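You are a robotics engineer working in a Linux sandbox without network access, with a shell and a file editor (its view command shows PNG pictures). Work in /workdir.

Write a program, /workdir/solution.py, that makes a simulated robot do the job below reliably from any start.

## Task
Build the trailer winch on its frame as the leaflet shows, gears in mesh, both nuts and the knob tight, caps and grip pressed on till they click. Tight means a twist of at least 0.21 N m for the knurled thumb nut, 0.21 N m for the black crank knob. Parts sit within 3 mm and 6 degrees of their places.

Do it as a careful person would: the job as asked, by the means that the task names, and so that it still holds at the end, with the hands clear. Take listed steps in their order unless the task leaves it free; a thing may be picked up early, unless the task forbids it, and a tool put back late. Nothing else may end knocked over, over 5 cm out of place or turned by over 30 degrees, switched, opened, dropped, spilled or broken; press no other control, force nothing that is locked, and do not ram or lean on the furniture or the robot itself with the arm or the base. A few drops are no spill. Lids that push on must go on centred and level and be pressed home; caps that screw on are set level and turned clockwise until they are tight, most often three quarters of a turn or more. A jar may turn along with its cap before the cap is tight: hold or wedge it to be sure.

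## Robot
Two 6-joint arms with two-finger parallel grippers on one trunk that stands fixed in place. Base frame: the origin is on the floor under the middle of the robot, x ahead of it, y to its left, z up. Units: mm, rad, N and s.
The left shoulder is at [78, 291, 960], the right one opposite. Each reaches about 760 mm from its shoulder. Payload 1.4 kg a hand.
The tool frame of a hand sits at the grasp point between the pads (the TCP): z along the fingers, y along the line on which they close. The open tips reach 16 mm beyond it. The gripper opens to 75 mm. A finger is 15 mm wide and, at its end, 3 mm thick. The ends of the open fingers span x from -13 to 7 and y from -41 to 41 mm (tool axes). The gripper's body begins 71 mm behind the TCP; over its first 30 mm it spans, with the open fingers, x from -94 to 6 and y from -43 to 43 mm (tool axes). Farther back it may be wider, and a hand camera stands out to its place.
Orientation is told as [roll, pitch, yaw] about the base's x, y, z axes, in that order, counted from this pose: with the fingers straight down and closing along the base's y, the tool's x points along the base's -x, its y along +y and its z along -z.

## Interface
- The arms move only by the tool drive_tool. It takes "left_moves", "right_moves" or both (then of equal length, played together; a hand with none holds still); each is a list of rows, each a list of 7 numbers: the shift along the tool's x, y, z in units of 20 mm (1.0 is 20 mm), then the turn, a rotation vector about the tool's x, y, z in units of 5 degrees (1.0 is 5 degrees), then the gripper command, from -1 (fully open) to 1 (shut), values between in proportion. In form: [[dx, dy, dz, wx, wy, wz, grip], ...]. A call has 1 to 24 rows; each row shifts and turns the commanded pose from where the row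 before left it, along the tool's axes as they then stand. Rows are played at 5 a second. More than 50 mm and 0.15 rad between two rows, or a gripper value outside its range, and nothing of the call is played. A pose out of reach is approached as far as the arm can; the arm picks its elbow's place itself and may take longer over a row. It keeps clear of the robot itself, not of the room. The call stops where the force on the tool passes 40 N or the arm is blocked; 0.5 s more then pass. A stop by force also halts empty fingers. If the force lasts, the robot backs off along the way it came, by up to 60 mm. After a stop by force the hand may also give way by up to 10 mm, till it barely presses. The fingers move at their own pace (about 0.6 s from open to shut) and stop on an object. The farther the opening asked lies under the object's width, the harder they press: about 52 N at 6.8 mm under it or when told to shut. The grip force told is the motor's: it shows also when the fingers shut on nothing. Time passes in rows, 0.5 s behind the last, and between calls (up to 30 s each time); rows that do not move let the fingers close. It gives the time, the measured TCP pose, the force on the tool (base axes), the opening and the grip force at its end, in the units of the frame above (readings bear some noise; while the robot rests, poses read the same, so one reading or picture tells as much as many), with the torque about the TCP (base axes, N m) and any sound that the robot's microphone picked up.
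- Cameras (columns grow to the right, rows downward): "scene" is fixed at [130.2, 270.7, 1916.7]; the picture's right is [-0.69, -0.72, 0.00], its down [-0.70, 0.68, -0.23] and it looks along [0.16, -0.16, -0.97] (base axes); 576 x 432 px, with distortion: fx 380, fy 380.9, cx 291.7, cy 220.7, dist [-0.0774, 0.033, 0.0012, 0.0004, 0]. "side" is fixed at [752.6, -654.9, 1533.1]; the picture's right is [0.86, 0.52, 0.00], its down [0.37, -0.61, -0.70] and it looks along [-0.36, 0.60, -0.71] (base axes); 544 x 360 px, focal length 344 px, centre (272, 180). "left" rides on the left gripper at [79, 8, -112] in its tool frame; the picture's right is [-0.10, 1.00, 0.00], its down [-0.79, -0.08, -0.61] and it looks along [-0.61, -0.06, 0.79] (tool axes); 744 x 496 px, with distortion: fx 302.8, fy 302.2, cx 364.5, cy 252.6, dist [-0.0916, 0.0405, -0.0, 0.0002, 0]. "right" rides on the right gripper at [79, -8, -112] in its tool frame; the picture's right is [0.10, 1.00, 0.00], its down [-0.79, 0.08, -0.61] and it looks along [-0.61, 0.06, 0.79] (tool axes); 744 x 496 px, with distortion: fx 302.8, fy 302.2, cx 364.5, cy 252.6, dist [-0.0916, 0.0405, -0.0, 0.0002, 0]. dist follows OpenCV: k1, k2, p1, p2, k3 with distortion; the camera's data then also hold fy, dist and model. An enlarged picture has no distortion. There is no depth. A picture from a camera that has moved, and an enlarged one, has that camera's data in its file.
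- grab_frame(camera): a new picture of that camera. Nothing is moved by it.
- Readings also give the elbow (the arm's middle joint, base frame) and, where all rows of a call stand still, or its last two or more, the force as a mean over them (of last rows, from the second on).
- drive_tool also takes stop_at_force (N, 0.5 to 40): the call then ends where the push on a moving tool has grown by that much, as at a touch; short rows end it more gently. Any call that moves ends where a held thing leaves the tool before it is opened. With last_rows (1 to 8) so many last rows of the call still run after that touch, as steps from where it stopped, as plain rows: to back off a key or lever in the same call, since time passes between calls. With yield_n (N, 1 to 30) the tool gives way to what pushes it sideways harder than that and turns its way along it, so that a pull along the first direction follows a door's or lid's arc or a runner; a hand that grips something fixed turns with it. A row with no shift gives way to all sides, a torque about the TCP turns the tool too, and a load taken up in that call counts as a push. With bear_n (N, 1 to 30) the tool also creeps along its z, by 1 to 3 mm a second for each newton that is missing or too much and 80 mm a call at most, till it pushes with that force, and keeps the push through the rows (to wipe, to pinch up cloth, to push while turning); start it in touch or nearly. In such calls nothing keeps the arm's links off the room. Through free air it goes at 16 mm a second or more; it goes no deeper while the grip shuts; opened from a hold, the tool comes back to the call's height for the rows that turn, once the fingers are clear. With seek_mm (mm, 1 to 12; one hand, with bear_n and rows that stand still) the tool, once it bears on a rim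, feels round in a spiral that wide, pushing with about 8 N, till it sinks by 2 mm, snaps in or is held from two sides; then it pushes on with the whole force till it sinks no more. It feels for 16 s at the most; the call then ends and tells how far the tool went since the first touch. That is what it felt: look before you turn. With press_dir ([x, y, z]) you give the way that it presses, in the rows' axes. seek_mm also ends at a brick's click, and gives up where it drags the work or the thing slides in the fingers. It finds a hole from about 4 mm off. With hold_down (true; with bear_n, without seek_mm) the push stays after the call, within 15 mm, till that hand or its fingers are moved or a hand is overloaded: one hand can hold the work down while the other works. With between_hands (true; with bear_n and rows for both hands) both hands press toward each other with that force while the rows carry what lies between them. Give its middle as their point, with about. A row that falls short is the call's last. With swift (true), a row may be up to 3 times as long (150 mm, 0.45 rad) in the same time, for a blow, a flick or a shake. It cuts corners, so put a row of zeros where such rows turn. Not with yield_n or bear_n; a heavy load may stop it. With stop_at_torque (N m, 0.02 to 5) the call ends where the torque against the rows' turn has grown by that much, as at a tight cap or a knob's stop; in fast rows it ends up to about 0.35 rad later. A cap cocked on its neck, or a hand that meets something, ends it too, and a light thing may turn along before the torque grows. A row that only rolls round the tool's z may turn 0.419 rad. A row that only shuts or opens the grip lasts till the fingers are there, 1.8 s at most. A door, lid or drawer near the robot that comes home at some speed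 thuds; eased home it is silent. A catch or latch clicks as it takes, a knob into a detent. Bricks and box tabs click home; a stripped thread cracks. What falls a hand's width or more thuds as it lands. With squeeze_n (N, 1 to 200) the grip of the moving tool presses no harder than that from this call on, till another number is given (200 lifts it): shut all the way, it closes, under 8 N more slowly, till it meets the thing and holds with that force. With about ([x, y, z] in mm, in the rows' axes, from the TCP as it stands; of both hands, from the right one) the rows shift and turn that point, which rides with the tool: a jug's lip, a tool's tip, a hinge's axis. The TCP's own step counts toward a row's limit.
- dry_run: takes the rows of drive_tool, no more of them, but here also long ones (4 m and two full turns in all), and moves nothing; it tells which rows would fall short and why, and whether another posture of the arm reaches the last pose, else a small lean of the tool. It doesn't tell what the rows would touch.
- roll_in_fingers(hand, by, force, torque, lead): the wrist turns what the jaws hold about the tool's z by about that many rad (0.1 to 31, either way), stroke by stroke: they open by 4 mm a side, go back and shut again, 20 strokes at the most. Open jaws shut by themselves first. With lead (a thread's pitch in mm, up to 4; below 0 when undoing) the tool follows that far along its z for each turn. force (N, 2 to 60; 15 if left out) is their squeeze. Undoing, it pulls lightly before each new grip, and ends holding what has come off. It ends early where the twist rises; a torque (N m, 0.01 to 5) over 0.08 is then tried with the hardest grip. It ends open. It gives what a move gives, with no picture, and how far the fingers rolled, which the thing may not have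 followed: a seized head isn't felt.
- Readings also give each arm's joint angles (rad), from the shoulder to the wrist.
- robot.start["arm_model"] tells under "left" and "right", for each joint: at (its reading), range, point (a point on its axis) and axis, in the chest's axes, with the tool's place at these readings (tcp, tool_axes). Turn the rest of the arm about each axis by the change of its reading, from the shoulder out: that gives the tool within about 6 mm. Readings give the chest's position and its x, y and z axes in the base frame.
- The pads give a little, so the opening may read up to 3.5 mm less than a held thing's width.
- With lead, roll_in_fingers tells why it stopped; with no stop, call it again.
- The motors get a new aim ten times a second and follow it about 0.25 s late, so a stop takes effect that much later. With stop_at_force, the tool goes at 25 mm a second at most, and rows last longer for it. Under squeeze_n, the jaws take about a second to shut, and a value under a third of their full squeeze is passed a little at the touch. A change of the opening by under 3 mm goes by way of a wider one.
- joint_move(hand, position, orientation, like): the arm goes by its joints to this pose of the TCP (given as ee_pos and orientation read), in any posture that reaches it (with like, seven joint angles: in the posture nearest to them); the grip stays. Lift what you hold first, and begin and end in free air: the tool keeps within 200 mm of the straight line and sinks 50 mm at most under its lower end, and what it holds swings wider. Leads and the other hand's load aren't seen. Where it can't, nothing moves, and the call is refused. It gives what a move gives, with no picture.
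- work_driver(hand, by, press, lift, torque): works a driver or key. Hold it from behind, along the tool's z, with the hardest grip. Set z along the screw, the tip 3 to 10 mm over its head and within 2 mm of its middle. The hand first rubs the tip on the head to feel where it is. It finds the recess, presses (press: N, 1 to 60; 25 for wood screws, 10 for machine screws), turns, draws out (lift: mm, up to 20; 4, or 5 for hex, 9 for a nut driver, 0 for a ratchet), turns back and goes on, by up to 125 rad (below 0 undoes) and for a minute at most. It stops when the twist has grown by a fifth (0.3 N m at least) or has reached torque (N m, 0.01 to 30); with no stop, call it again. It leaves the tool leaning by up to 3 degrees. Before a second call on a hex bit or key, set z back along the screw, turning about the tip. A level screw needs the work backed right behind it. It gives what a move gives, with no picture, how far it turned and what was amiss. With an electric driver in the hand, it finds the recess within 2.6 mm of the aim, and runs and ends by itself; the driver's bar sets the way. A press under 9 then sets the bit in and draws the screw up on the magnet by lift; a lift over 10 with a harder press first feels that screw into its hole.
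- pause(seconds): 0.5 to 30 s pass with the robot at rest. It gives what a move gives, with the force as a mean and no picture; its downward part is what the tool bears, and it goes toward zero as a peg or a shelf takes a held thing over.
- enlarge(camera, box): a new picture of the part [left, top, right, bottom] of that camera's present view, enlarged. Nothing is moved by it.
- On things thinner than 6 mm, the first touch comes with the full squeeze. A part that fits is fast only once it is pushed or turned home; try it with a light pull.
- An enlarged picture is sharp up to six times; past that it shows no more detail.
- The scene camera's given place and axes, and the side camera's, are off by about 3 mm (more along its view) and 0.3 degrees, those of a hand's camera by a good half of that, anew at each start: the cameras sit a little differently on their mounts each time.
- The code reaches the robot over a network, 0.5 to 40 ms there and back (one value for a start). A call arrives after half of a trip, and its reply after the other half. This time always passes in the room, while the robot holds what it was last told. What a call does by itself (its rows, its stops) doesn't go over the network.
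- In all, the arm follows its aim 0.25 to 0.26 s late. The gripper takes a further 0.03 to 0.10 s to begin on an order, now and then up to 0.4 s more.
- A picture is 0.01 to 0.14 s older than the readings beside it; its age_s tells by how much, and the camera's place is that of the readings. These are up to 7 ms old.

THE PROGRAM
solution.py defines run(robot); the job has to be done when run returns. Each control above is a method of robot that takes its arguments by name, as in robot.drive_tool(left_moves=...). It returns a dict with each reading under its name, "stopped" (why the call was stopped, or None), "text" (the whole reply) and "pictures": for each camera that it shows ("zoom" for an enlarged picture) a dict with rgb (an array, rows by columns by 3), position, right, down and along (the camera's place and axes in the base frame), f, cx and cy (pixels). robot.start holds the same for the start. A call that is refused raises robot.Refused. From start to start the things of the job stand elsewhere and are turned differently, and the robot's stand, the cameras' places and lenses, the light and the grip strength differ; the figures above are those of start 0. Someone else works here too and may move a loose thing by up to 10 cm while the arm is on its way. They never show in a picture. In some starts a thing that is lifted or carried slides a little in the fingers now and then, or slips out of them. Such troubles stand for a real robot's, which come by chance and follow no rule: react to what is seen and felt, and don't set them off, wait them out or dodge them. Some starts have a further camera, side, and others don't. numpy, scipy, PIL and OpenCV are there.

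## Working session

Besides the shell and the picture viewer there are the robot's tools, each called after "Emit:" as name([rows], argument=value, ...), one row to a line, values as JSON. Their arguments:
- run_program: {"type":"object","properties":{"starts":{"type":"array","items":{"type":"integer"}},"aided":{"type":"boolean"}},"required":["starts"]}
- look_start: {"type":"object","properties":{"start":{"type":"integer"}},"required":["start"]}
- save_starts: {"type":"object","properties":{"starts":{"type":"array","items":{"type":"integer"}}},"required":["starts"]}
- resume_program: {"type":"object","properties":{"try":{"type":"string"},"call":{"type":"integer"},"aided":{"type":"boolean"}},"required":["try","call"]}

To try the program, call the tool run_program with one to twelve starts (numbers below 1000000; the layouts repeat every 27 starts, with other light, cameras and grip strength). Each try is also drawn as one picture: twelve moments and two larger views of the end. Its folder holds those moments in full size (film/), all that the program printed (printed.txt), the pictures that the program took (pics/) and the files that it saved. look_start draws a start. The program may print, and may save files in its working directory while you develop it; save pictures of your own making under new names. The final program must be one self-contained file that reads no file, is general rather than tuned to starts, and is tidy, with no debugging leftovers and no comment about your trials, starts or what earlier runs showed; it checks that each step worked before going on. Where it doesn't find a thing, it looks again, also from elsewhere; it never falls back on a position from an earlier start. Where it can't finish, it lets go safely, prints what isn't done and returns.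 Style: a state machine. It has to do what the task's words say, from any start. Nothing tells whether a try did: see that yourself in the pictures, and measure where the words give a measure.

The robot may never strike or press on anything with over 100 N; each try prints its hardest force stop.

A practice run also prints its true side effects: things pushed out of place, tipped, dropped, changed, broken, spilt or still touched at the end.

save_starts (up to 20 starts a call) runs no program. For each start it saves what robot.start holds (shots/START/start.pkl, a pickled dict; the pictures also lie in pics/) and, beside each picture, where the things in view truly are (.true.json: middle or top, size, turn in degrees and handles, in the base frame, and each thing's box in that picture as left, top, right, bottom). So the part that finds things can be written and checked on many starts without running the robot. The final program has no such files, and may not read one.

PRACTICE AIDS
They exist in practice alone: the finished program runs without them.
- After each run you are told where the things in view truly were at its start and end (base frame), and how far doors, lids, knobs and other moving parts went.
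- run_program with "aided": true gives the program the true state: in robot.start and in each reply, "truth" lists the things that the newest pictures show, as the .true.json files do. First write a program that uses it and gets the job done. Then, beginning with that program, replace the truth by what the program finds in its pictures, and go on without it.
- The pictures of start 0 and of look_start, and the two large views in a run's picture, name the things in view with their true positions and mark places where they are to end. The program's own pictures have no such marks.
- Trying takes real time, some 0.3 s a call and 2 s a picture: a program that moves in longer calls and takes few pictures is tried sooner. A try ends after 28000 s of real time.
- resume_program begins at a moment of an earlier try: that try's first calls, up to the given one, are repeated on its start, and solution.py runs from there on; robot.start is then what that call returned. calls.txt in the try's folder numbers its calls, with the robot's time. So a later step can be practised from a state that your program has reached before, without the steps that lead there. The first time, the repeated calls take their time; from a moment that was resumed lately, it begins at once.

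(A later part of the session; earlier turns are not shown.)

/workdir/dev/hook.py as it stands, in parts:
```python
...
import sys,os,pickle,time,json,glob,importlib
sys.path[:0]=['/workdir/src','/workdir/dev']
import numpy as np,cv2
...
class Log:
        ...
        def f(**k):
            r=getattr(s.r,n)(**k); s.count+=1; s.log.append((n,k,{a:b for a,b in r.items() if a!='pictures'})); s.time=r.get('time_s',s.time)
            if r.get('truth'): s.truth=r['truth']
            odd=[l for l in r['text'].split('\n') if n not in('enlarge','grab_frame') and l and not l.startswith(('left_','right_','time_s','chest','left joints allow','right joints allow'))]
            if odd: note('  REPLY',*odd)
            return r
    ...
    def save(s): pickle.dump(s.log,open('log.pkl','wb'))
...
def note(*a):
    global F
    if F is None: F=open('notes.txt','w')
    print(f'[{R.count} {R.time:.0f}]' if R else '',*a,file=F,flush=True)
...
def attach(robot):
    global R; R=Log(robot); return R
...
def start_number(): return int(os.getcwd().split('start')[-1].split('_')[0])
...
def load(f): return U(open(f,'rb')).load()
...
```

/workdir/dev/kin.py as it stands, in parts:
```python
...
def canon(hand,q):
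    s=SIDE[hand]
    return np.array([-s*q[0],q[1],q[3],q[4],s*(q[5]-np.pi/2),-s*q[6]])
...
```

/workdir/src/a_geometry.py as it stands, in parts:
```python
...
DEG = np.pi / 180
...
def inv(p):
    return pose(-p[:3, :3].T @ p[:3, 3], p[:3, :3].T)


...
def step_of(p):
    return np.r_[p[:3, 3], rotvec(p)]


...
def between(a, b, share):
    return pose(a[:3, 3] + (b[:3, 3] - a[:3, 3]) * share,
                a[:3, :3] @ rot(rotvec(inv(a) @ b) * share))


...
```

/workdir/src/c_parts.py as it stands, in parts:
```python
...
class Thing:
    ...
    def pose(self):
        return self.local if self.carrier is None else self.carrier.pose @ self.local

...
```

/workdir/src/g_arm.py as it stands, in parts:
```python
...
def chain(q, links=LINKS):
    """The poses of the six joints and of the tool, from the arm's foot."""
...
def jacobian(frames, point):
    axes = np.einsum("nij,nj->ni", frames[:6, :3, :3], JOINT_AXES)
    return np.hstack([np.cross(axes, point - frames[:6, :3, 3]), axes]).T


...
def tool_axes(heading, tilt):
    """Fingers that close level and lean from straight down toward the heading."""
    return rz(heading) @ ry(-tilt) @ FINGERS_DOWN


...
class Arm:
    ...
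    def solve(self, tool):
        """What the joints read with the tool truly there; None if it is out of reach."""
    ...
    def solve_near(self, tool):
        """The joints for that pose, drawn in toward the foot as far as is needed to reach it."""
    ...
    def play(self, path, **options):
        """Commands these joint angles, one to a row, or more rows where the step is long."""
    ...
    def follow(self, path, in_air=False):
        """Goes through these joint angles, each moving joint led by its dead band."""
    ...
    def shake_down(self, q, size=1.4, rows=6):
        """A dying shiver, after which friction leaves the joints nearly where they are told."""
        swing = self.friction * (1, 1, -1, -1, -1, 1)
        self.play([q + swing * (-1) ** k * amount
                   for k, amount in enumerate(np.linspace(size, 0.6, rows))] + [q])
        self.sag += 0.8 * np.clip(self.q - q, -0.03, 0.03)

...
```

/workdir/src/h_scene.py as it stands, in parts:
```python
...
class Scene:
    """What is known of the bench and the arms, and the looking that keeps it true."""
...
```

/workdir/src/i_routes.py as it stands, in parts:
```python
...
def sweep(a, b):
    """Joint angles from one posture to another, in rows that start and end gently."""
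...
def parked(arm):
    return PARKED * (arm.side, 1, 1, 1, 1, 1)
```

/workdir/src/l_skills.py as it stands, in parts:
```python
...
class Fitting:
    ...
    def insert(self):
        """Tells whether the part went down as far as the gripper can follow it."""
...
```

```bash
cd /workdir && for s in 0 1 2; do echo == $s; sed -n '/CHECKPOINT drum/,$p' runs/015_start$s/notes.txt | grep -vE "fit|TRUTH|step |shake|route|vantage|off |^    |plan |sunk|take err" | cut -c1-190 | awk '{k=$0; sub(/^\[[0-9 ]*\]/,"",k); k=substr(k,1,30); if(k!=p)print; p=k}'; done
```

```text
== 0
[70 115] CHECKPOINT drum
[70 115]   -> left tilt 30 cost 0.3 True heading 3 -15 [598.12 125.38 739.9 ] [470.03 191.32 765.82]
[75 125]   REPLY left hand out of reach, approached as far as the arm can: row 1 (row 1: the arm would meet the other arm; short by 4.0 mm and 0.0 rad)
[83 132]   width 53.6 of 54 27.0 [-3.76  0.15 -4.25]
[106 165]   lined up [ 1.23 -1.28 84.48 -0.15 -0.57 -0.09] [1.6, -0.5, -4.8] 53.6
[108 168]   lowered [ 5.11 -0.29 79.6  -0.12 -1.31 -0.02] [-0.3, 0.9, -1.7] 53.6
[110 174]   wiggled [ 5.81 -0.45 79.82 -0.03 -1.2  -0.09] [-0.2, -0.6, 0.0] 53.6
[112 179]   wiggled [ 5.77 -1.73 79.94  0.07 -1.09 -0.1 ] [2.0, -0.5, -1.0] 53.6
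[128 195]   lined up [ 0.49  0.54 85.19 -0.18 -0.44  0.11] [0.2, -0.1, -5.9] 53.6
[130 198]   lowered [ 4.28  0.62 79.4  -0.1  -1.12  0.15] [-0.5, 1.0, -3.9] 53.6
[132 204]   wiggled [ 1.06  0.89 74.51 -0.1  -0.56  0.04] [2.9, 0.0, -3.2] 53.6
[133 208]   lowered [ 0.22 -0.49  3.18 -0.04  0.05  0.06] [-0.6, 0.2, -4.2] 53.6
[135 213]   wiggled [ 0.11  0.02  1.69 -0.14  0.1   0.01] [0.3, -0.3, -5.5] 53.6
[140 217]   CHECK drum[np.True_, np.True_] [-0.4   0.08 -1.35  0.16  0.44  0.21] [-0.8, 0.8, -0.9] 63.3
[140 217] CHECKPOINT cheek
[140 217]   -> left tilt 20 cost 0.4 True heading -14 -15 [595.37 286.14 739.96] [469.87 191.42 816.98]
[153 238]   width 23.9 of 25.7 30.6 [-5.42  2.35 -2.42]
[173 262]   lined up [ 3.87 -1.13 34.16 -0.07 -1.41  0.17] [1.2, -0.4, -1.8] 23.9
[175 265]   lowered [ 3.52 -0.85 30.09 -0.15 -1.32  0.07] [-1.3, -0.4, 1.7] 23.9
[177 271]   wiggled [ 0.26 -0.97 23.35 -0.02 -0.42 -0.08] [-2.0, 1.3, -1.7] 23.9
[178 273]   lowered [ 0.37  0.12  4.45 -0.05 -0.35 -0.05] [0.8, 1.2, -0.9] 23.9
[180 278]   wiggled [ 0.36  0.74  3.18  0.02 -0.08  0.06] [-2.0, 1.2, -1.3] 23.9
[182 284]   wiggled [ 0.02 -0.03  0.99  0.05  0.03  0.06] [1.4, -1.2, -2.0] 23.9
[187 287]   CHECK cheek[np.True_, np.True_] [-0.15 -0.19  0.29  0.02  0.16 -0.08] [0.1, -1.0, -0.8] 34.0
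[187 287] CHECKPOINT washer
[187 287]   -> left tilt 10 cost 0.8 True heading 30 0 [336.08 474.13 759.  ] [469.84 191.49 829.  ]
[196 303]   width 30.0 of 32 30.6 [-1.08 -0.61 -1.  ]
[200 314]   REPLY right hand out of reach, approached as far as the arm can: row 12 (row 12: the arm would meet the other arm; short by 16.0 mm and 0.087 rad)
[203 315]   REPLY left hand out of reach, approached as far as the arm can: row 1 (row 1: the arm would meet the other arm; short by 6.0 mm and 0.0 rad)
[215 324]   lined up [ 5.29  1.21 42.29  0.09 -2.3  -0.  ] [-1.1, -0.2, 0.7] 30.0
[216 324]   REPLY left hand out of reach, approached as far as the arm can: row 1 (row 1: the arm would meet the other arm; short by 4.0 mm and 0.017 rad)
[217 327]   lowered [ 4.76 -0.83 30.15  0.43 -3.32  0.34] [-1.9, 0.8, -0.7] 30.0
[219 333]   wiggled [ 2.68 -0.26 28.11  0.59 -2.85  0.01] [-1.2, 0.3, -0.3] 30.0
[221 340]   wiggled [ 2.13 -1.17 27.25  0.72 -2.87 -0.09] [-1.7, 0.1, -0.5] 30.0
[228 348]   REPLY left hand out of reach, approached as far as the arm can: row 1 (row 1: the arm would meet the other arm; short by 8.0 mm and 0.017 rad)
[238 355]   lined up [ 4.15  1.37 40.19  0.72 -2.54 -0.12] [-1.6, 0.2, -0.1] 30.3
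[239 357]   REPLY left hand out of reach, approached as far as the arm can: row 8 (row 8: the arm would meet the other arm; short by 3.0 mm and 0.0 rad)
[240 359]   lowered [ 4.59  2.1  27.05  0.55 -2.82  0.06] [-2.6, -0.3, 0.0] 30.3
[241 360]   REPLY left hand out of reach, approached as far as the arm can: row 1 (row 1: the arm would meet the other arm; short by 15.0 mm and 0.017 rad)
[242 361]   wiggled [ 8.56  2.78 19.33  0.78 -4.43 -0.03] [3.4, -0.8, 4.7] 30.3
[243 362]   REPLY left hand out of reach, approached as far as the arm can: row 1 (row 1: the arm would meet the other arm; short by 4.0 mm and 0.017 rad)
[244 362]   wiggled [ 8.64  2.87 19.25  1.06 -4.92  0.08] [2.1, 0.2, 6.2] 30.3
[251 370]   REPLY left hand out of reach, approached as far as the arm can: row 1 (row 1: the arm would meet the other arm; short by 7.0 mm and 0.017 rad)
[264 380]   lined up [ 4.83  1.23 18.7   0.29 -3.64 -0.12] [0.5, -0.2, 1.8] 30.3
[265 381]   REPLY left hand out of reach, approached as far as the arm can: row 1 (row 1: the arm would meet the other arm; short by 25.0 mm and 0.087 rad)
[266 381]   lowered [-2.6  -0.86 18.06 -0.17 -2.08 -0.01] [1.2, -0.7, 0.2] 30.3
[268 387]   REPLY left hand out of reach, approached as far as the arm can: row 4 (row 4: the arm would meet the other arm; short by 6.0 mm and 0.0 rad)
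[268 387]   wiggled [-16.34  -4.7   18.11  -1.06   0.14  -0.21] [-0.8, -0.4, 2.7] 30.3
[270 393]   REPLY left hand out of reach, approached as far as the arm can: row 4 (row 4: the arm would meet the other arm; short by 4.0 mm and 0.0 rad)
[270 393]   wiggled [-16.85  -6.77  17.61  -0.73  -0.44  -0.44] [-4.4, 0.8, 3.2] 30.3
[276 398]   CHECK washer[np.False_, np.False_] [0.   0.   0.   0.   0.   0.09] [3.4, 0.8, -1.9] 39.8
[276 398] CHECKPOINT shaft
[277 400]   REPLY right hand out of reach, approached as far as the arm can: row 3 (row 3: the arm would meet the other arm; short by 7.0 mm and 0.035 rad)
[278 400]   -> right tilt 30 cost 0.4 True heading -32 65 [559.05 -43.34 743.98] [469.85 128.92 749.61]
[279 403]   REPLY right hand out of reach, approached as far as the arm can: row 1 (row 1: the arm would meet the other arm; short by 37.0 mm and 0.122 rad)
[280 403] Traceback (most recent call last):
  File "solution.py", line 29, in run
  File "/workdir/src/l_skills.py", line 31, in take
l_skills.Lost

== 1
[75 118] CHECKPOINT drum
[75 118]   -> left tilt 10 cost 0.0 True heading -44 -30 [344.53  63.23 739.79] [471.19  38.27 765.81]
[84 136]   width 53.7 of 54 28.0 [-1.36 -0.2  -1.07]
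[98 157]   lined up [ 0.93 -0.51 84.99 -0.6  -0.39 -0.06] [-3.1, 2.0, -6.0] 53.6
[100 160]   lowered [ 1.8  -1.9  78.62 -0.76 -0.55 -0.06] [-2.7, 1.2, -4.0] 53.6
[102 166]   wiggled [ 3.65 -1.86 79.11 -0.48 -0.83  0.01] [-0.6, -0.4, -3.3] 53.6
[104 172]   wiggled [ 1.52 -3.3  78.62 -0.88 -0.75 -0.17] [-1.8, 1.9, -4.2] 53.6
[123 194]   lined up [-0.21 -0.57 86.65 -0.14 -0.37 -0.04] [1.9, -2.0, -5.2] 53.6
[125 197]   lowered [-0.08 -0.01 69.4  -0.03  0.08 -0.02] [4.2, -2.4, -3.7] 53.6
[126 200]   lowered [-0.14 -0.23  5.5  -0.45 -0.26  0.19] [0.5, 0.0, -5.4] 53.6
[128 206]   wiggled [-0.45 -1.08  5.1  -0.25 -0.29 -0.06] [3.3, -2.6, -3.5] 53.6
[130 211]   wiggled [ 0.02  0.64  2.18 -0.02 -0.37 -0.02] [3.8, -2.0, -4.1] 53.6
[135 215]   CHECK drum[np.True_, np.True_] [-0.36 -0.01 -1.75  0.15  0.09 -0.07] [1.8, -1.1, 0.1] 63.6
[135 215] CHECKPOINT cheek
[135 215]   -> left tilt 35 cost 0.7 True heading 10 -30 [681.92 388.95 739.95] [471.26  38.46 816.83]
[137 223] Traceback (most recent call last):
  File "solution.py", line 29, in run
  File "/workdir/src/l_skills.py", line 31, in take
l_skills.Lost

== 2
[78 128] CHECKPOINT drum
[78 128]   -> left tilt 10 cost 0.0 True heading -43 -30 [292.64  84.32 739.79] [414.05  43.92 765.8 ]
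[86 145]   width 52.3 of 54 29.4 [-0.82 -0.07 -0.74]
[109 178]   lined up [ 1.75  0.   85.15 -0.49 -0.43  0.14] [0.1, 1.0, -4.7] 52.3
[111 181]   lowered [-0.19 -0.08 77.11 -0.49 -0.27  0.01] [0.0, -0.5, -3.6] 52.3
[113 186]   wiggled [ 0.   -0.53 76.64 -0.5  -0.43 -0.08] [-0.4, 1.0, -5.8] 52.3
[115 192]   wiggled [ 2.47 -4.14 79.52 -1.27 -0.93 -0.23] [3.5, -1.6, 0.5] 52.3
[130 206]   lined up [ 1.11 -2.05 87.63 -0.73 -0.55 -0.11] [-0.5, -1.0, -5.4] 52.3
[132 210]   lowered [ 0.14  0.3  74.22 -0.34 -0.4  -0.08] [-2.6, 1.9, -4.4] 52.3
[133 213]   lowered [ 0.04 -0.27  5.77 -0.25 -0.26 -0.07] [-2.0, 0.9, -3.8] 52.3
[135 219]   wiggled [ 0.42  0.09  3.6  -0.34 -0.16  0.25] [-2.8, 1.9, -4.1] 52.3
[137 224]   wiggled [-0.12 -0.45  1.97 -0.25 -0.1  -0.09] [-0.2, -0.1, -5.0] 52.3
[142 228]   CHECK drum[np.True_, np.True_] [-0.3  -0.07 -2.08  0.19  0.17 -9.  ] [-1.0, 0.3, -0.8] 62.1
[142 228] CHECKPOINT cheek
[142 228]   -> left tilt 20 cost 0.4 True heading -2 -30 [595.84 246.96 739.94] [414.08  44.02 816.82]
[155 251]   width 25.0 of 25.7 27.6 [ 0.38  0.51 -0.17]
[181 281]   lined up [-0.05 -0.94 34.57 -0.43 -0.26 -0.26] [-0.3, 0.0, -0.8] 24.1
[183 284]   lowered [ 0.42  0.21 20.83 -0.07 -0.16  0.2 ] [-0.3, 0.6, -0.4] 24.1
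[184 286]   lowered [ 0.34  0.59  2.22  0.05  0.01 -0.02] [-0.9, 1.2, -1.7] 24.1
[189 289]   CHECK cheek[np.True_, np.True_] [ 0.08  0.5  -0.11 -0.04  0.08 -0.01] [-0.2, 0.4, -0.1] 34.1
[189 289] CHECKPOINT washer
[189 289]   -> left tilt 0 cost 0.8 True heading 15 15 [313.56 340.59 759.01] [413.97  44.07 828.92]
[198 307]   width 29.6 of 32 29.3 [-0.68 -0.52 -0.61]
[218 333]   lined up [ 1.09 -1.54 24.   -0.32 -0.75 -0.05] [0.7, -1.3, 1.0] 29.5
[220 336]   lowered [ 0.22 -0.61  2.46  0.03 -0.41 -0.07] [1.2, -0.9, 1.1] 29.5
[225 340]   CHECK washer[np.True_, np.True_] [ 0.03 -0.39  0.58  0.05  0.09  0.21] [3.8, -3.1, 0.8] 39.6
[225 340] CHECKPOINT shaft
[230 354]   -> right tilt 0 cost 0.0 True heading -32 78 [ 481.49 -180.07  743.86] [413.75 -18.45 749.46]
[242 376]   width 13.4 of 14 26.3 [-1.12  0.18 -0.6 ]
[247 391]   REPLY left hand out of reach, approached as far as the arm can: row 23 (row 23: the arm would meet the robot's body; short by 40.0 mm and 0.105 rad)
[271 418]   lined up [ 2.1   1.07 18.03  0.37 -0.54 -0.04] [1.8, 1.5, -1.5] 13.4
[273 421]   lowered [ 4.04  3.14 14.07  0.57 -1.23 -0.  ] [-0.9, -0.6, 1.8] 13.4
[275 427]   wiggled [ 4.57  2.04 14.1   0.5  -1.33  0.1 ] [1.1, -0.1, 2.9] 13.4
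[277 433]   wiggled [ 5.55  2.21 14.23  0.57 -1.39 -0.19] [3.2, 1.5, 4.4] 13.4
[292 448]   lined up [ 3.27  1.57 20.06  0.23 -0.82  0.19] [-0.7, -0.4, -2.0] 13.4
[294 451]   lowered [ 0.5   0.29  3.07 -0.12 -0.31 -0.21] [1.5, 1.0, -1.2] 13.4
[296 456]   wiggled [-0.21  0.38 -0.48  0.07 -0.1  -0.09] [1.0, 0.5, -2.2] 13.4
[301 461]   CHECK shaft[np.True_, np.True_] [ 0.13 -0.01 -1.25  0.05 -0.03  0.08] [-3.9, -3.5, -2.4] 23.6
[301 461] CHECKPOINT ring
[301 461]   -> left tilt 20 cost 1.8 True heading 73 -75 [263.21 433.34 740.  ] [413.86 -18.33 774.26]
[302 466]   REPLY left hand out of reach, approached as far as the arm can: row 4 (row 4: the arm would meet the other arm; short by 15.0 mm and 0.052 rad)
[303 466] Traceback (most recent call last):
  File "solution.py", line 29, in run
  File "/workdir/src/l_skills.py", line 31, in take
l_skills.Lost
```

```bash
cd /workdir
cat > solution.py <<'E'
import sys; sys.path.insert(0,'/workdir/dev')
import hook,os,pickle,json,traceback,kin
from l_skills import *
def run(robot):
    robot=hook.attach(robot); s=hook.start_number(); rng=np.random.default_rng(s); D=[]
    try:
        sc=Scene(robot); a,b=sc.arms
        if s<3:
            a.follow(sweep(a.q,a.solve(pose((470,190,930),tool_axes(-0.25,0.35))))); q0=a.q.copy(); a.shake_down(q0); a.sag[:]=0
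            for j in range(5):
                q0=a.q.copy()
                for c in [0,*range(8,29,4),*range(16,-29,-4),-12,0]:
                    a.play([q0+np.eye(6)[j]*c*1e-3]*2); D.append((j,c,a.q.copy(),kin.canon('left',a.reply['left_joint angles']),a.reading[:3,3].copy(),q0))
        else:
            def probe(goal):
                st=step_of(inv(a.command)@goal); P=[between(a.command,goal,k/24) for k in range(25)]
                rows=[[*step_of(inv(p)@q)/np.repeat([20,5*DEG],3),-1] for p,q in itertools.pairwise(P)]
                r=robot.r.dry_run(left_moves=np.array(rows).tolist()); D.append((b.q.copy(),P,r['text']))
            for p,h,t in (((400,-50,980),0.8,0.1),((450,0,960),0.6,0.8),((350,-50,960),-0.5,0.3),((480,-60,1000),1.6,0.5),(None,0,0)):
                if p: b.follow(sweep(b.q,b.solve_near(pose(p,tool_axes(h,t)))))
                else: b.follow(sweep(b.q,parked(b)))
                if not D: a.follow(sweep(a.q,a.solve(pose((400,300,960),tool_axes(0,0.2)))))
                for k in range(40):
                    while True:
                        g=pose(b.at+rng.uniform(-1,1,3)*(150,60,90) if p else rng.uniform((100,-150,780),(300,200,1000)),tool_axes(rng.uniform(-1.8,1),rng.uniform(-0.2,1)))
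                        if a.solve(g) is not None: break
                    probe(g)
    except Exception: note(traceback.format_exc())
    finally: robot.save(); pickle.dump(D,open('D.pkl','wb'))
E
sed -i 's/^            for p,h,t in (((400/            a.follow(sweep(a.q,a.solve(pose((400,300,960),tool_axes(0,0.2)))))\n&/' solution.py
```

```text
(no output)
```

Emit:
run_program(starts=[0,2,3])

```text
start 0: the program ran to its end; ended at 100 s after 107 calls; force stops 0; side effects: none; picture: runs/016_start0/film.png
truly, at the start (base frame, mm): nylon thrust washer middle [337.0, 473.0, 760.0], turned -88.0 degrees; nylon thrust washer middle [338.0, 417.0, 760.0], turned -88.0 degrees; geared strap drum middle [599.0, 124.0, 765.0], turned -6.0 degrees; drum cheek middle [596.0, 285.0, 746.0], turned -173.0 degrees; pinion shaft middle [559.0, -45.0, 809.0], turned -128.0 degrees; ratchet ring middle [322.0, 553.0, 745.0], turned -22.0 degrees; red pawl middle [623.0, -127.0, 745.0], turned 139.0 degrees; spacer tube middle [362.0, 1.0, 775.0], turned -31.0 degrees; spacer tube middle [401.0, -257.0, 775.0], turned 161.0 degrees; upper side plate middle [442.0, 514.0, 756.0], turned -78.0 degrees; bronze bush middle [365.0, 255.0, 746.0], turned 122.0 degrees; winch crank middle [493.0, -198.0, 765.0], turned -69.0 degrees; knurled thumb nut middle [433.0, -45.0, 747.0], turned -30.0 degrees; knurled thumb nut middle [636.0, 4.0, 747.0], turned 112.0 degrees; black crank knob middle [553.0, -373.0, 748.0], turned 40.0 degrees; yellow pawl cap middle [442.0, -303.0, 746.0], turned -103.0 degrees
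truly, at the end (base frame, mm): nylon thrust washer middle [337.0, 473.0, 760.0], turned -88.0 degrees; nylon thrust washer middle [338.0, 417.0, 760.0], turned -88.0 degrees; geared strap drum middle [599.0, 124.0, 765.0], turned -6.0 degrees; drum cheek middle [596.0, 285.0, 746.0], turned -173.0 degrees; pinion shaft middle [559.0, -45.0, 809.0], turned -128.0 degrees; ratchet ring middle [322.0, 553.0, 745.0], turned -22.0 degrees; red pawl middle [623.0, -127.0, 745.0], turned 139.0 degrees; spacer tube middle [362.0, 1.0, 775.0], turned -31.0 degrees; spacer tube middle [401.0, -257.0, 775.0], turned 161.0 degrees; upper side plate middle [442.0, 514.0, 756.0], turned -78.0 degrees; bronze bush middle [365.0, 255.0, 746.0], turned 122.0 degrees; winch crank middle [493.0, -198.0, 765.0], turned -69.0 degrees; knurled thumb nut middle [433.0, -45.0, 747.0], turned -30.0 degrees; knurled thumb nut middle [636.0, 4.0, 747.0], turned 112.0 degrees; black crank knob middle [553.0, -373.0, 748.0], turned 40.0 degrees; yellow pawl cap middle [442.0, -303.0, 746.0], turned -103.0 degrees

start 2: the program ran to its end; ended at 103 s after 107 calls; force stops 0; side effects: none; picture: runs/016_start2/film.png
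truly, at the start (base frame, mm): nylon thrust washer middle [319.0, 336.0, 760.0], turned -114.0 degrees; nylon thrust washer middle [297.0, 285.0, 760.0], turned -114.0 degrees; geared strap drum middle [299.0, 80.0, 765.0], turned -43.0 degrees; drum cheek middle [602.0, 244.0, 746.0], turned 99.0 degrees; pinion shaft middle [488.0, -184.0, 809.0], turned -80.0 degrees; ratchet ring middle [269.0, 429.0, 745.0], turned 118.0 degrees; red pawl middle [576.0, -211.0, 745.0], turned -48.0 degrees; spacer tube middle [429.0, -391.0, 775.0], turned -121.0 degrees; spacer tube middle [615.0, -331.0, 775.0], turned 117.0 degrees; upper side plate middle [417.0, 343.0, 756.0], turned -103.0 degrees; bronze bush middle [361.0, 545.0, 746.0], turned 120.0 degrees; winch crank middle [376.0, -228.0, 765.0], turned -68.0 degrees; knurled thumb nut middle [529.0, -78.0, 747.0], turned -178.0 degrees; knurled thumb nut middle [441.0, -340.0, 747.0], turned -167.0 degrees; black crank knob middle [546.0, -370.0, 748.0], turned 76.0 degrees; yellow pawl cap middle [573.0, -481.0, 746.0], turned -137.0 degrees
truly, at the end (base frame, mm): nylon thrust washer middle [319.0, 336.0, 760.0], turned -114.0 degrees; nylon thrust washer middle [297.0, 285.0, 760.0], turned -114.0 degrees; geared strap drum middle [299.0, 80.0, 765.0], turned -43.0 degrees; drum cheek middle [602.0, 244.0, 746.0], turned 99.0 degrees; pinion shaft middle [488.0, -184.0, 809.0], turned -80.0 degrees; ratchet ring middle [269.0, 429.0, 745.0], turned 118.0 degrees; red pawl middle [576.0, -211.0, 745.0], turned -48.0 degrees; spacer tube middle [429.0, -391.0, 775.0], turned -121.0 degrees; spacer tube middle [615.0, -331.0, 775.0], turned 117.0 degrees; upper side plate middle [417.0, 343.0, 756.0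], turned -103.0 degrees; bronze bush middle [361.0, 545.0, 746.0], turned 120.0 degrees; winch crank middle [376.0, -228.0, 765.0], turned -68.0 degrees; knurled thumb nut middle [529.0, -78.0, 747.0], turned -178.0 degrees; knurled thumb nut middle [441.0, -340.0, 747.0], turned -167.0 degrees; black crank knob middle [546.0, -370.0, 748.0], turned 76.0 degrees; yellow pawl cap middle [573.0, -481.0, 746.0], turned -137.0 degrees

start 3: the program ran to its end; ended at 23 s after 208 calls; force stops 0; side effects: none; picture: runs/016_start3/film.png
truly, at the start (base frame, mm): nylon thrust washer middle [324.0, 256.0, 760.0], turned -79.0 degrees; nylon thrust washer middle [335.0, 201.0, 760.0], turned -79.0 degrees; geared strap drum middle [602.0, 155.0, 765.0], turned -7.0 degrees; drum cheek middle [620.0, 336.0, 746.0], turned 115.0 degrees; pinion shaft middle [523.0, -190.0, 809.0], turned -121.0 degrees; ratchet ring middle [326.0, 85.0, 745.0], turned -18.0 degrees; red pawl middle [418.0, -336.0, 745.0], turned 147.0 degrees; spacer tube middle [373.0, -7.0, 775.0], turned 81.0 degrees; spacer tube middle [366.0, -311.0, 775.0], turned 1.0 degrees; upper side plate middle [422.0, 372.0, 756.0], turned -92.0 degrees; bronze bush middle [349.0, 470.0, 746.0], turned -128.0 degrees; winch crank middle [404.0, -188.0, 765.0], turned 97.0 degrees; knurled thumb nut middle [602.0, -154.0, 747.0], turned 162.0 degrees; knurled thumb nut middle [572.0, -279.0, 747.0], turned 117.0 degrees; black crank knob middle [512.0, -323.0, 748.0], turned -123.0 degrees; yellow pawl cap middle [461.0, -187.0, 746.0], turned -99.0 degrees
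truly, at the end (base frame, mm): nylon thrust washer middle [324.0, 256.0, 760.0], turned -79.0 degrees; nylon thrust washer middle [335.0, 201.0, 760.0], turned -79.0 degrees; geared strap drum middle [602.0, 155.0, 765.0], turned -7.0 degrees; drum cheek middle [620.0, 336.0, 746.0], turned 115.0 degrees; pinion shaft middle [523.0, -190.0, 809.0], turned -121.0 degrees; ratchet ring middle [326.0, 85.0, 745.0], turned -18.0 degrees; red pawl middle [418.0, -336.0, 745.0], turned 147.0 degrees; spacer tube middle [373.0, -7.0, 775.0], turned 81.0 degrees; spacer tube middle [366.0, -311.0, 775.0], turned 1.0 degrees; upper side plate middle [422.0, 372.0, 756.0], turned -92.0 degrees; bronze bush middle [349.0, 470.0, 746.0], turned -128.0 degrees; winch crank middle [404.0, -188.0, 765.0], turned 97.0 degrees; knurled thumb nut middle [602.0, -154.0, 747.0], turned 162.0 degrees; knurled thumb nut middle [572.0, -279.0, 747.0], turned 117.0 degrees; black crank knob middle [512.0, -323.0, 748.0], turned -123.0 degrees; yellow pawl cap middle [461.0, -187.0, 746.0], turned -99.0 degrees
```

```bash
cd /workdir && cat runs/016*/notes.txt | head; python3 - <<'E'
import sys; sys.path[:0]=['/workdir/src','/workdir/dev']
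import hook,pickle
from i_routes import *
for s in (0,2):
  D=pickle.load(open(f'runs/016_start{s}/D.pkl','rb'))
  print('cmd ',' '.join('%5d'%d[1] for d in D if d[0]==0))
  for j in range(5):
    E=[d for d in D if d[0]==j]; f=chain(E[0][5]); J=jacobian(f,f[-1,:3,3])[:3,j]
    print(s,j,'',' '.join('%5.1f'%((d[4]-E[0][4])@J/(J@J)*1e3) for d in E),' others',np.ptp([d[3] for d in E],axis=0)*1e3)
D=pickle.load(open(f'runs/016_start3/D.pkl','rb'))
for d in D[1:3]+D[-2:]: print(d[2][:500])
E
```

```text
cmd      0     8    12    16    20    24    28    16    12     8     4     0    -4    -8   -12   -16   -20   -24   -28   -12     0
0 0    0.0   4.1   8.2  13.1  16.5  17.7  23.1  18.4  17.2  13.1   9.5   4.2  -0.2  -4.2  -6.9 -11.0 -14.5 -19.1 -23.6 -17.5  -3.7  others [45.  0.  0.  0.  0.  2.]
0 1    0.0   0.7   1.0   1.2   7.4   7.9  16.1  15.7  15.1  14.9  14.6  14.8  13.9  12.6  12.4  -0.8  -1.0  -4.0  -5.0  -4.5  -4.0  others [ 6. 21.  2.  3.  3.  1.]
0 2    0.0   0.4   8.5   8.6  14.4  19.6  19.7  19.5  15.9  15.0  11.9  10.9   3.4   2.4  -4.9  -5.4 -14.6 -17.5 -17.7 -16.9 -13.5  others [ 2.  1. 36.  3.  2.  0.]
0 3    0.0   1.7   5.3   5.0  16.8  17.0  17.0  16.7  16.6   9.8   9.1   8.9   3.3   2.7  -0.4  -0.9  -7.6  -8.2 -15.1 -14.2 -12.7  others [ 3.  1.  2. 31.  4.  0.]
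0 4    0.0   0.6   3.2   3.2   8.8  15.6  18.1  16.2  13.7  12.6   9.3   8.8   6.9   3.0  -2.7  -8.4 -11.5 -14.0 -20.1 -16.9 -14.5  others [ 3.  0.  3.  2. 39.  1.]
cmd      0     8    12    16    20    24    28    16    12     8     4     0    -4    -8   -12   -16   -20   -24   -28   -12     0
2 0    0.0   3.3   6.0  12.2  15.0  18.6  24.3  19.6  16.9  12.4   6.6   2.1  -1.0  -4.4  -7.8 -11.0 -16.6 -20.5 -24.1 -18.1  -3.6  others [49.  2.  1.  2.  1.  1.]
2 1    0.0   0.2   0.5   8.4   8.7  13.4  15.4  15.4  15.1  14.9  14.9  12.8  10.1  10.4   9.9  -0.0   0.2  -6.5  -6.2  -7.2  -7.0  others [ 2. 24.  3.  3.  3.  0.]
2 2    0.0   0.4   5.7   5.9  12.8  14.6  23.4  21.7  15.1  12.8   4.7   1.4   1.3  -4.2  -7.6 -10.2 -11.9 -23.4 -24.3 -19.6  -9.5  others [ 4.  2. 49.  3.  2.  1.]
2 3    0.0   2.8   3.0   3.7   5.4   9.9  10.9  10.5  10.5   9.8   6.9   7.0   6.3   2.4  -4.1  -4.5 -11.5 -11.7 -17.3 -17.0 -10.7  others [ 4.  0.  2. 26.  3.  1.]
2 4    0.0   0.7   3.4   3.4   6.7  12.2  17.3  13.6  13.6  13.6  11.1   9.3   0.8   0.3  -3.5 -11.0 -12.7 -17.7 -21.9 -15.2 -13.1  others [ 4.  1.  4.  4. 38.  0.]
every row is in reach
left hand would fall short: row 17, 18, 19, 20, 21, 22, 23, 24 (row 17: the arm would meet the other arm; short by 16.0 mm and 0.052 rad; no clear posture reaches the last pose from here)
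every row is in reach
every row is in reachcat: 'runs/016*/notes.txt': No such file or directory
```

```bash
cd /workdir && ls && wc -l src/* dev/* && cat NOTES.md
```

```text
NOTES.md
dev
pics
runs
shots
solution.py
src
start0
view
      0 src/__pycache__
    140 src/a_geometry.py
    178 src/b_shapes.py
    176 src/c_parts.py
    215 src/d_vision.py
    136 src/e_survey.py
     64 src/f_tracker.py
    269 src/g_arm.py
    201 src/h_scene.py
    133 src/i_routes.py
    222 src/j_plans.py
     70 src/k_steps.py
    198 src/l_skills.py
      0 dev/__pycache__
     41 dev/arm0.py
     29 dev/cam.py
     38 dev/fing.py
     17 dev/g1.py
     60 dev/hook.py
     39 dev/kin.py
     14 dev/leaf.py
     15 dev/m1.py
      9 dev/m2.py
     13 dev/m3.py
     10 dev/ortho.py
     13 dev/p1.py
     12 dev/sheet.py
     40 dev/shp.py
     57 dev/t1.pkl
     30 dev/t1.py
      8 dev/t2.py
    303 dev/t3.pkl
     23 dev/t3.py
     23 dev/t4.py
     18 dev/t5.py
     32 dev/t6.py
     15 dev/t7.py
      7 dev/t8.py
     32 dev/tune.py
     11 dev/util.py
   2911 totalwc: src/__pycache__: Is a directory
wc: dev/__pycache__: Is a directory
```

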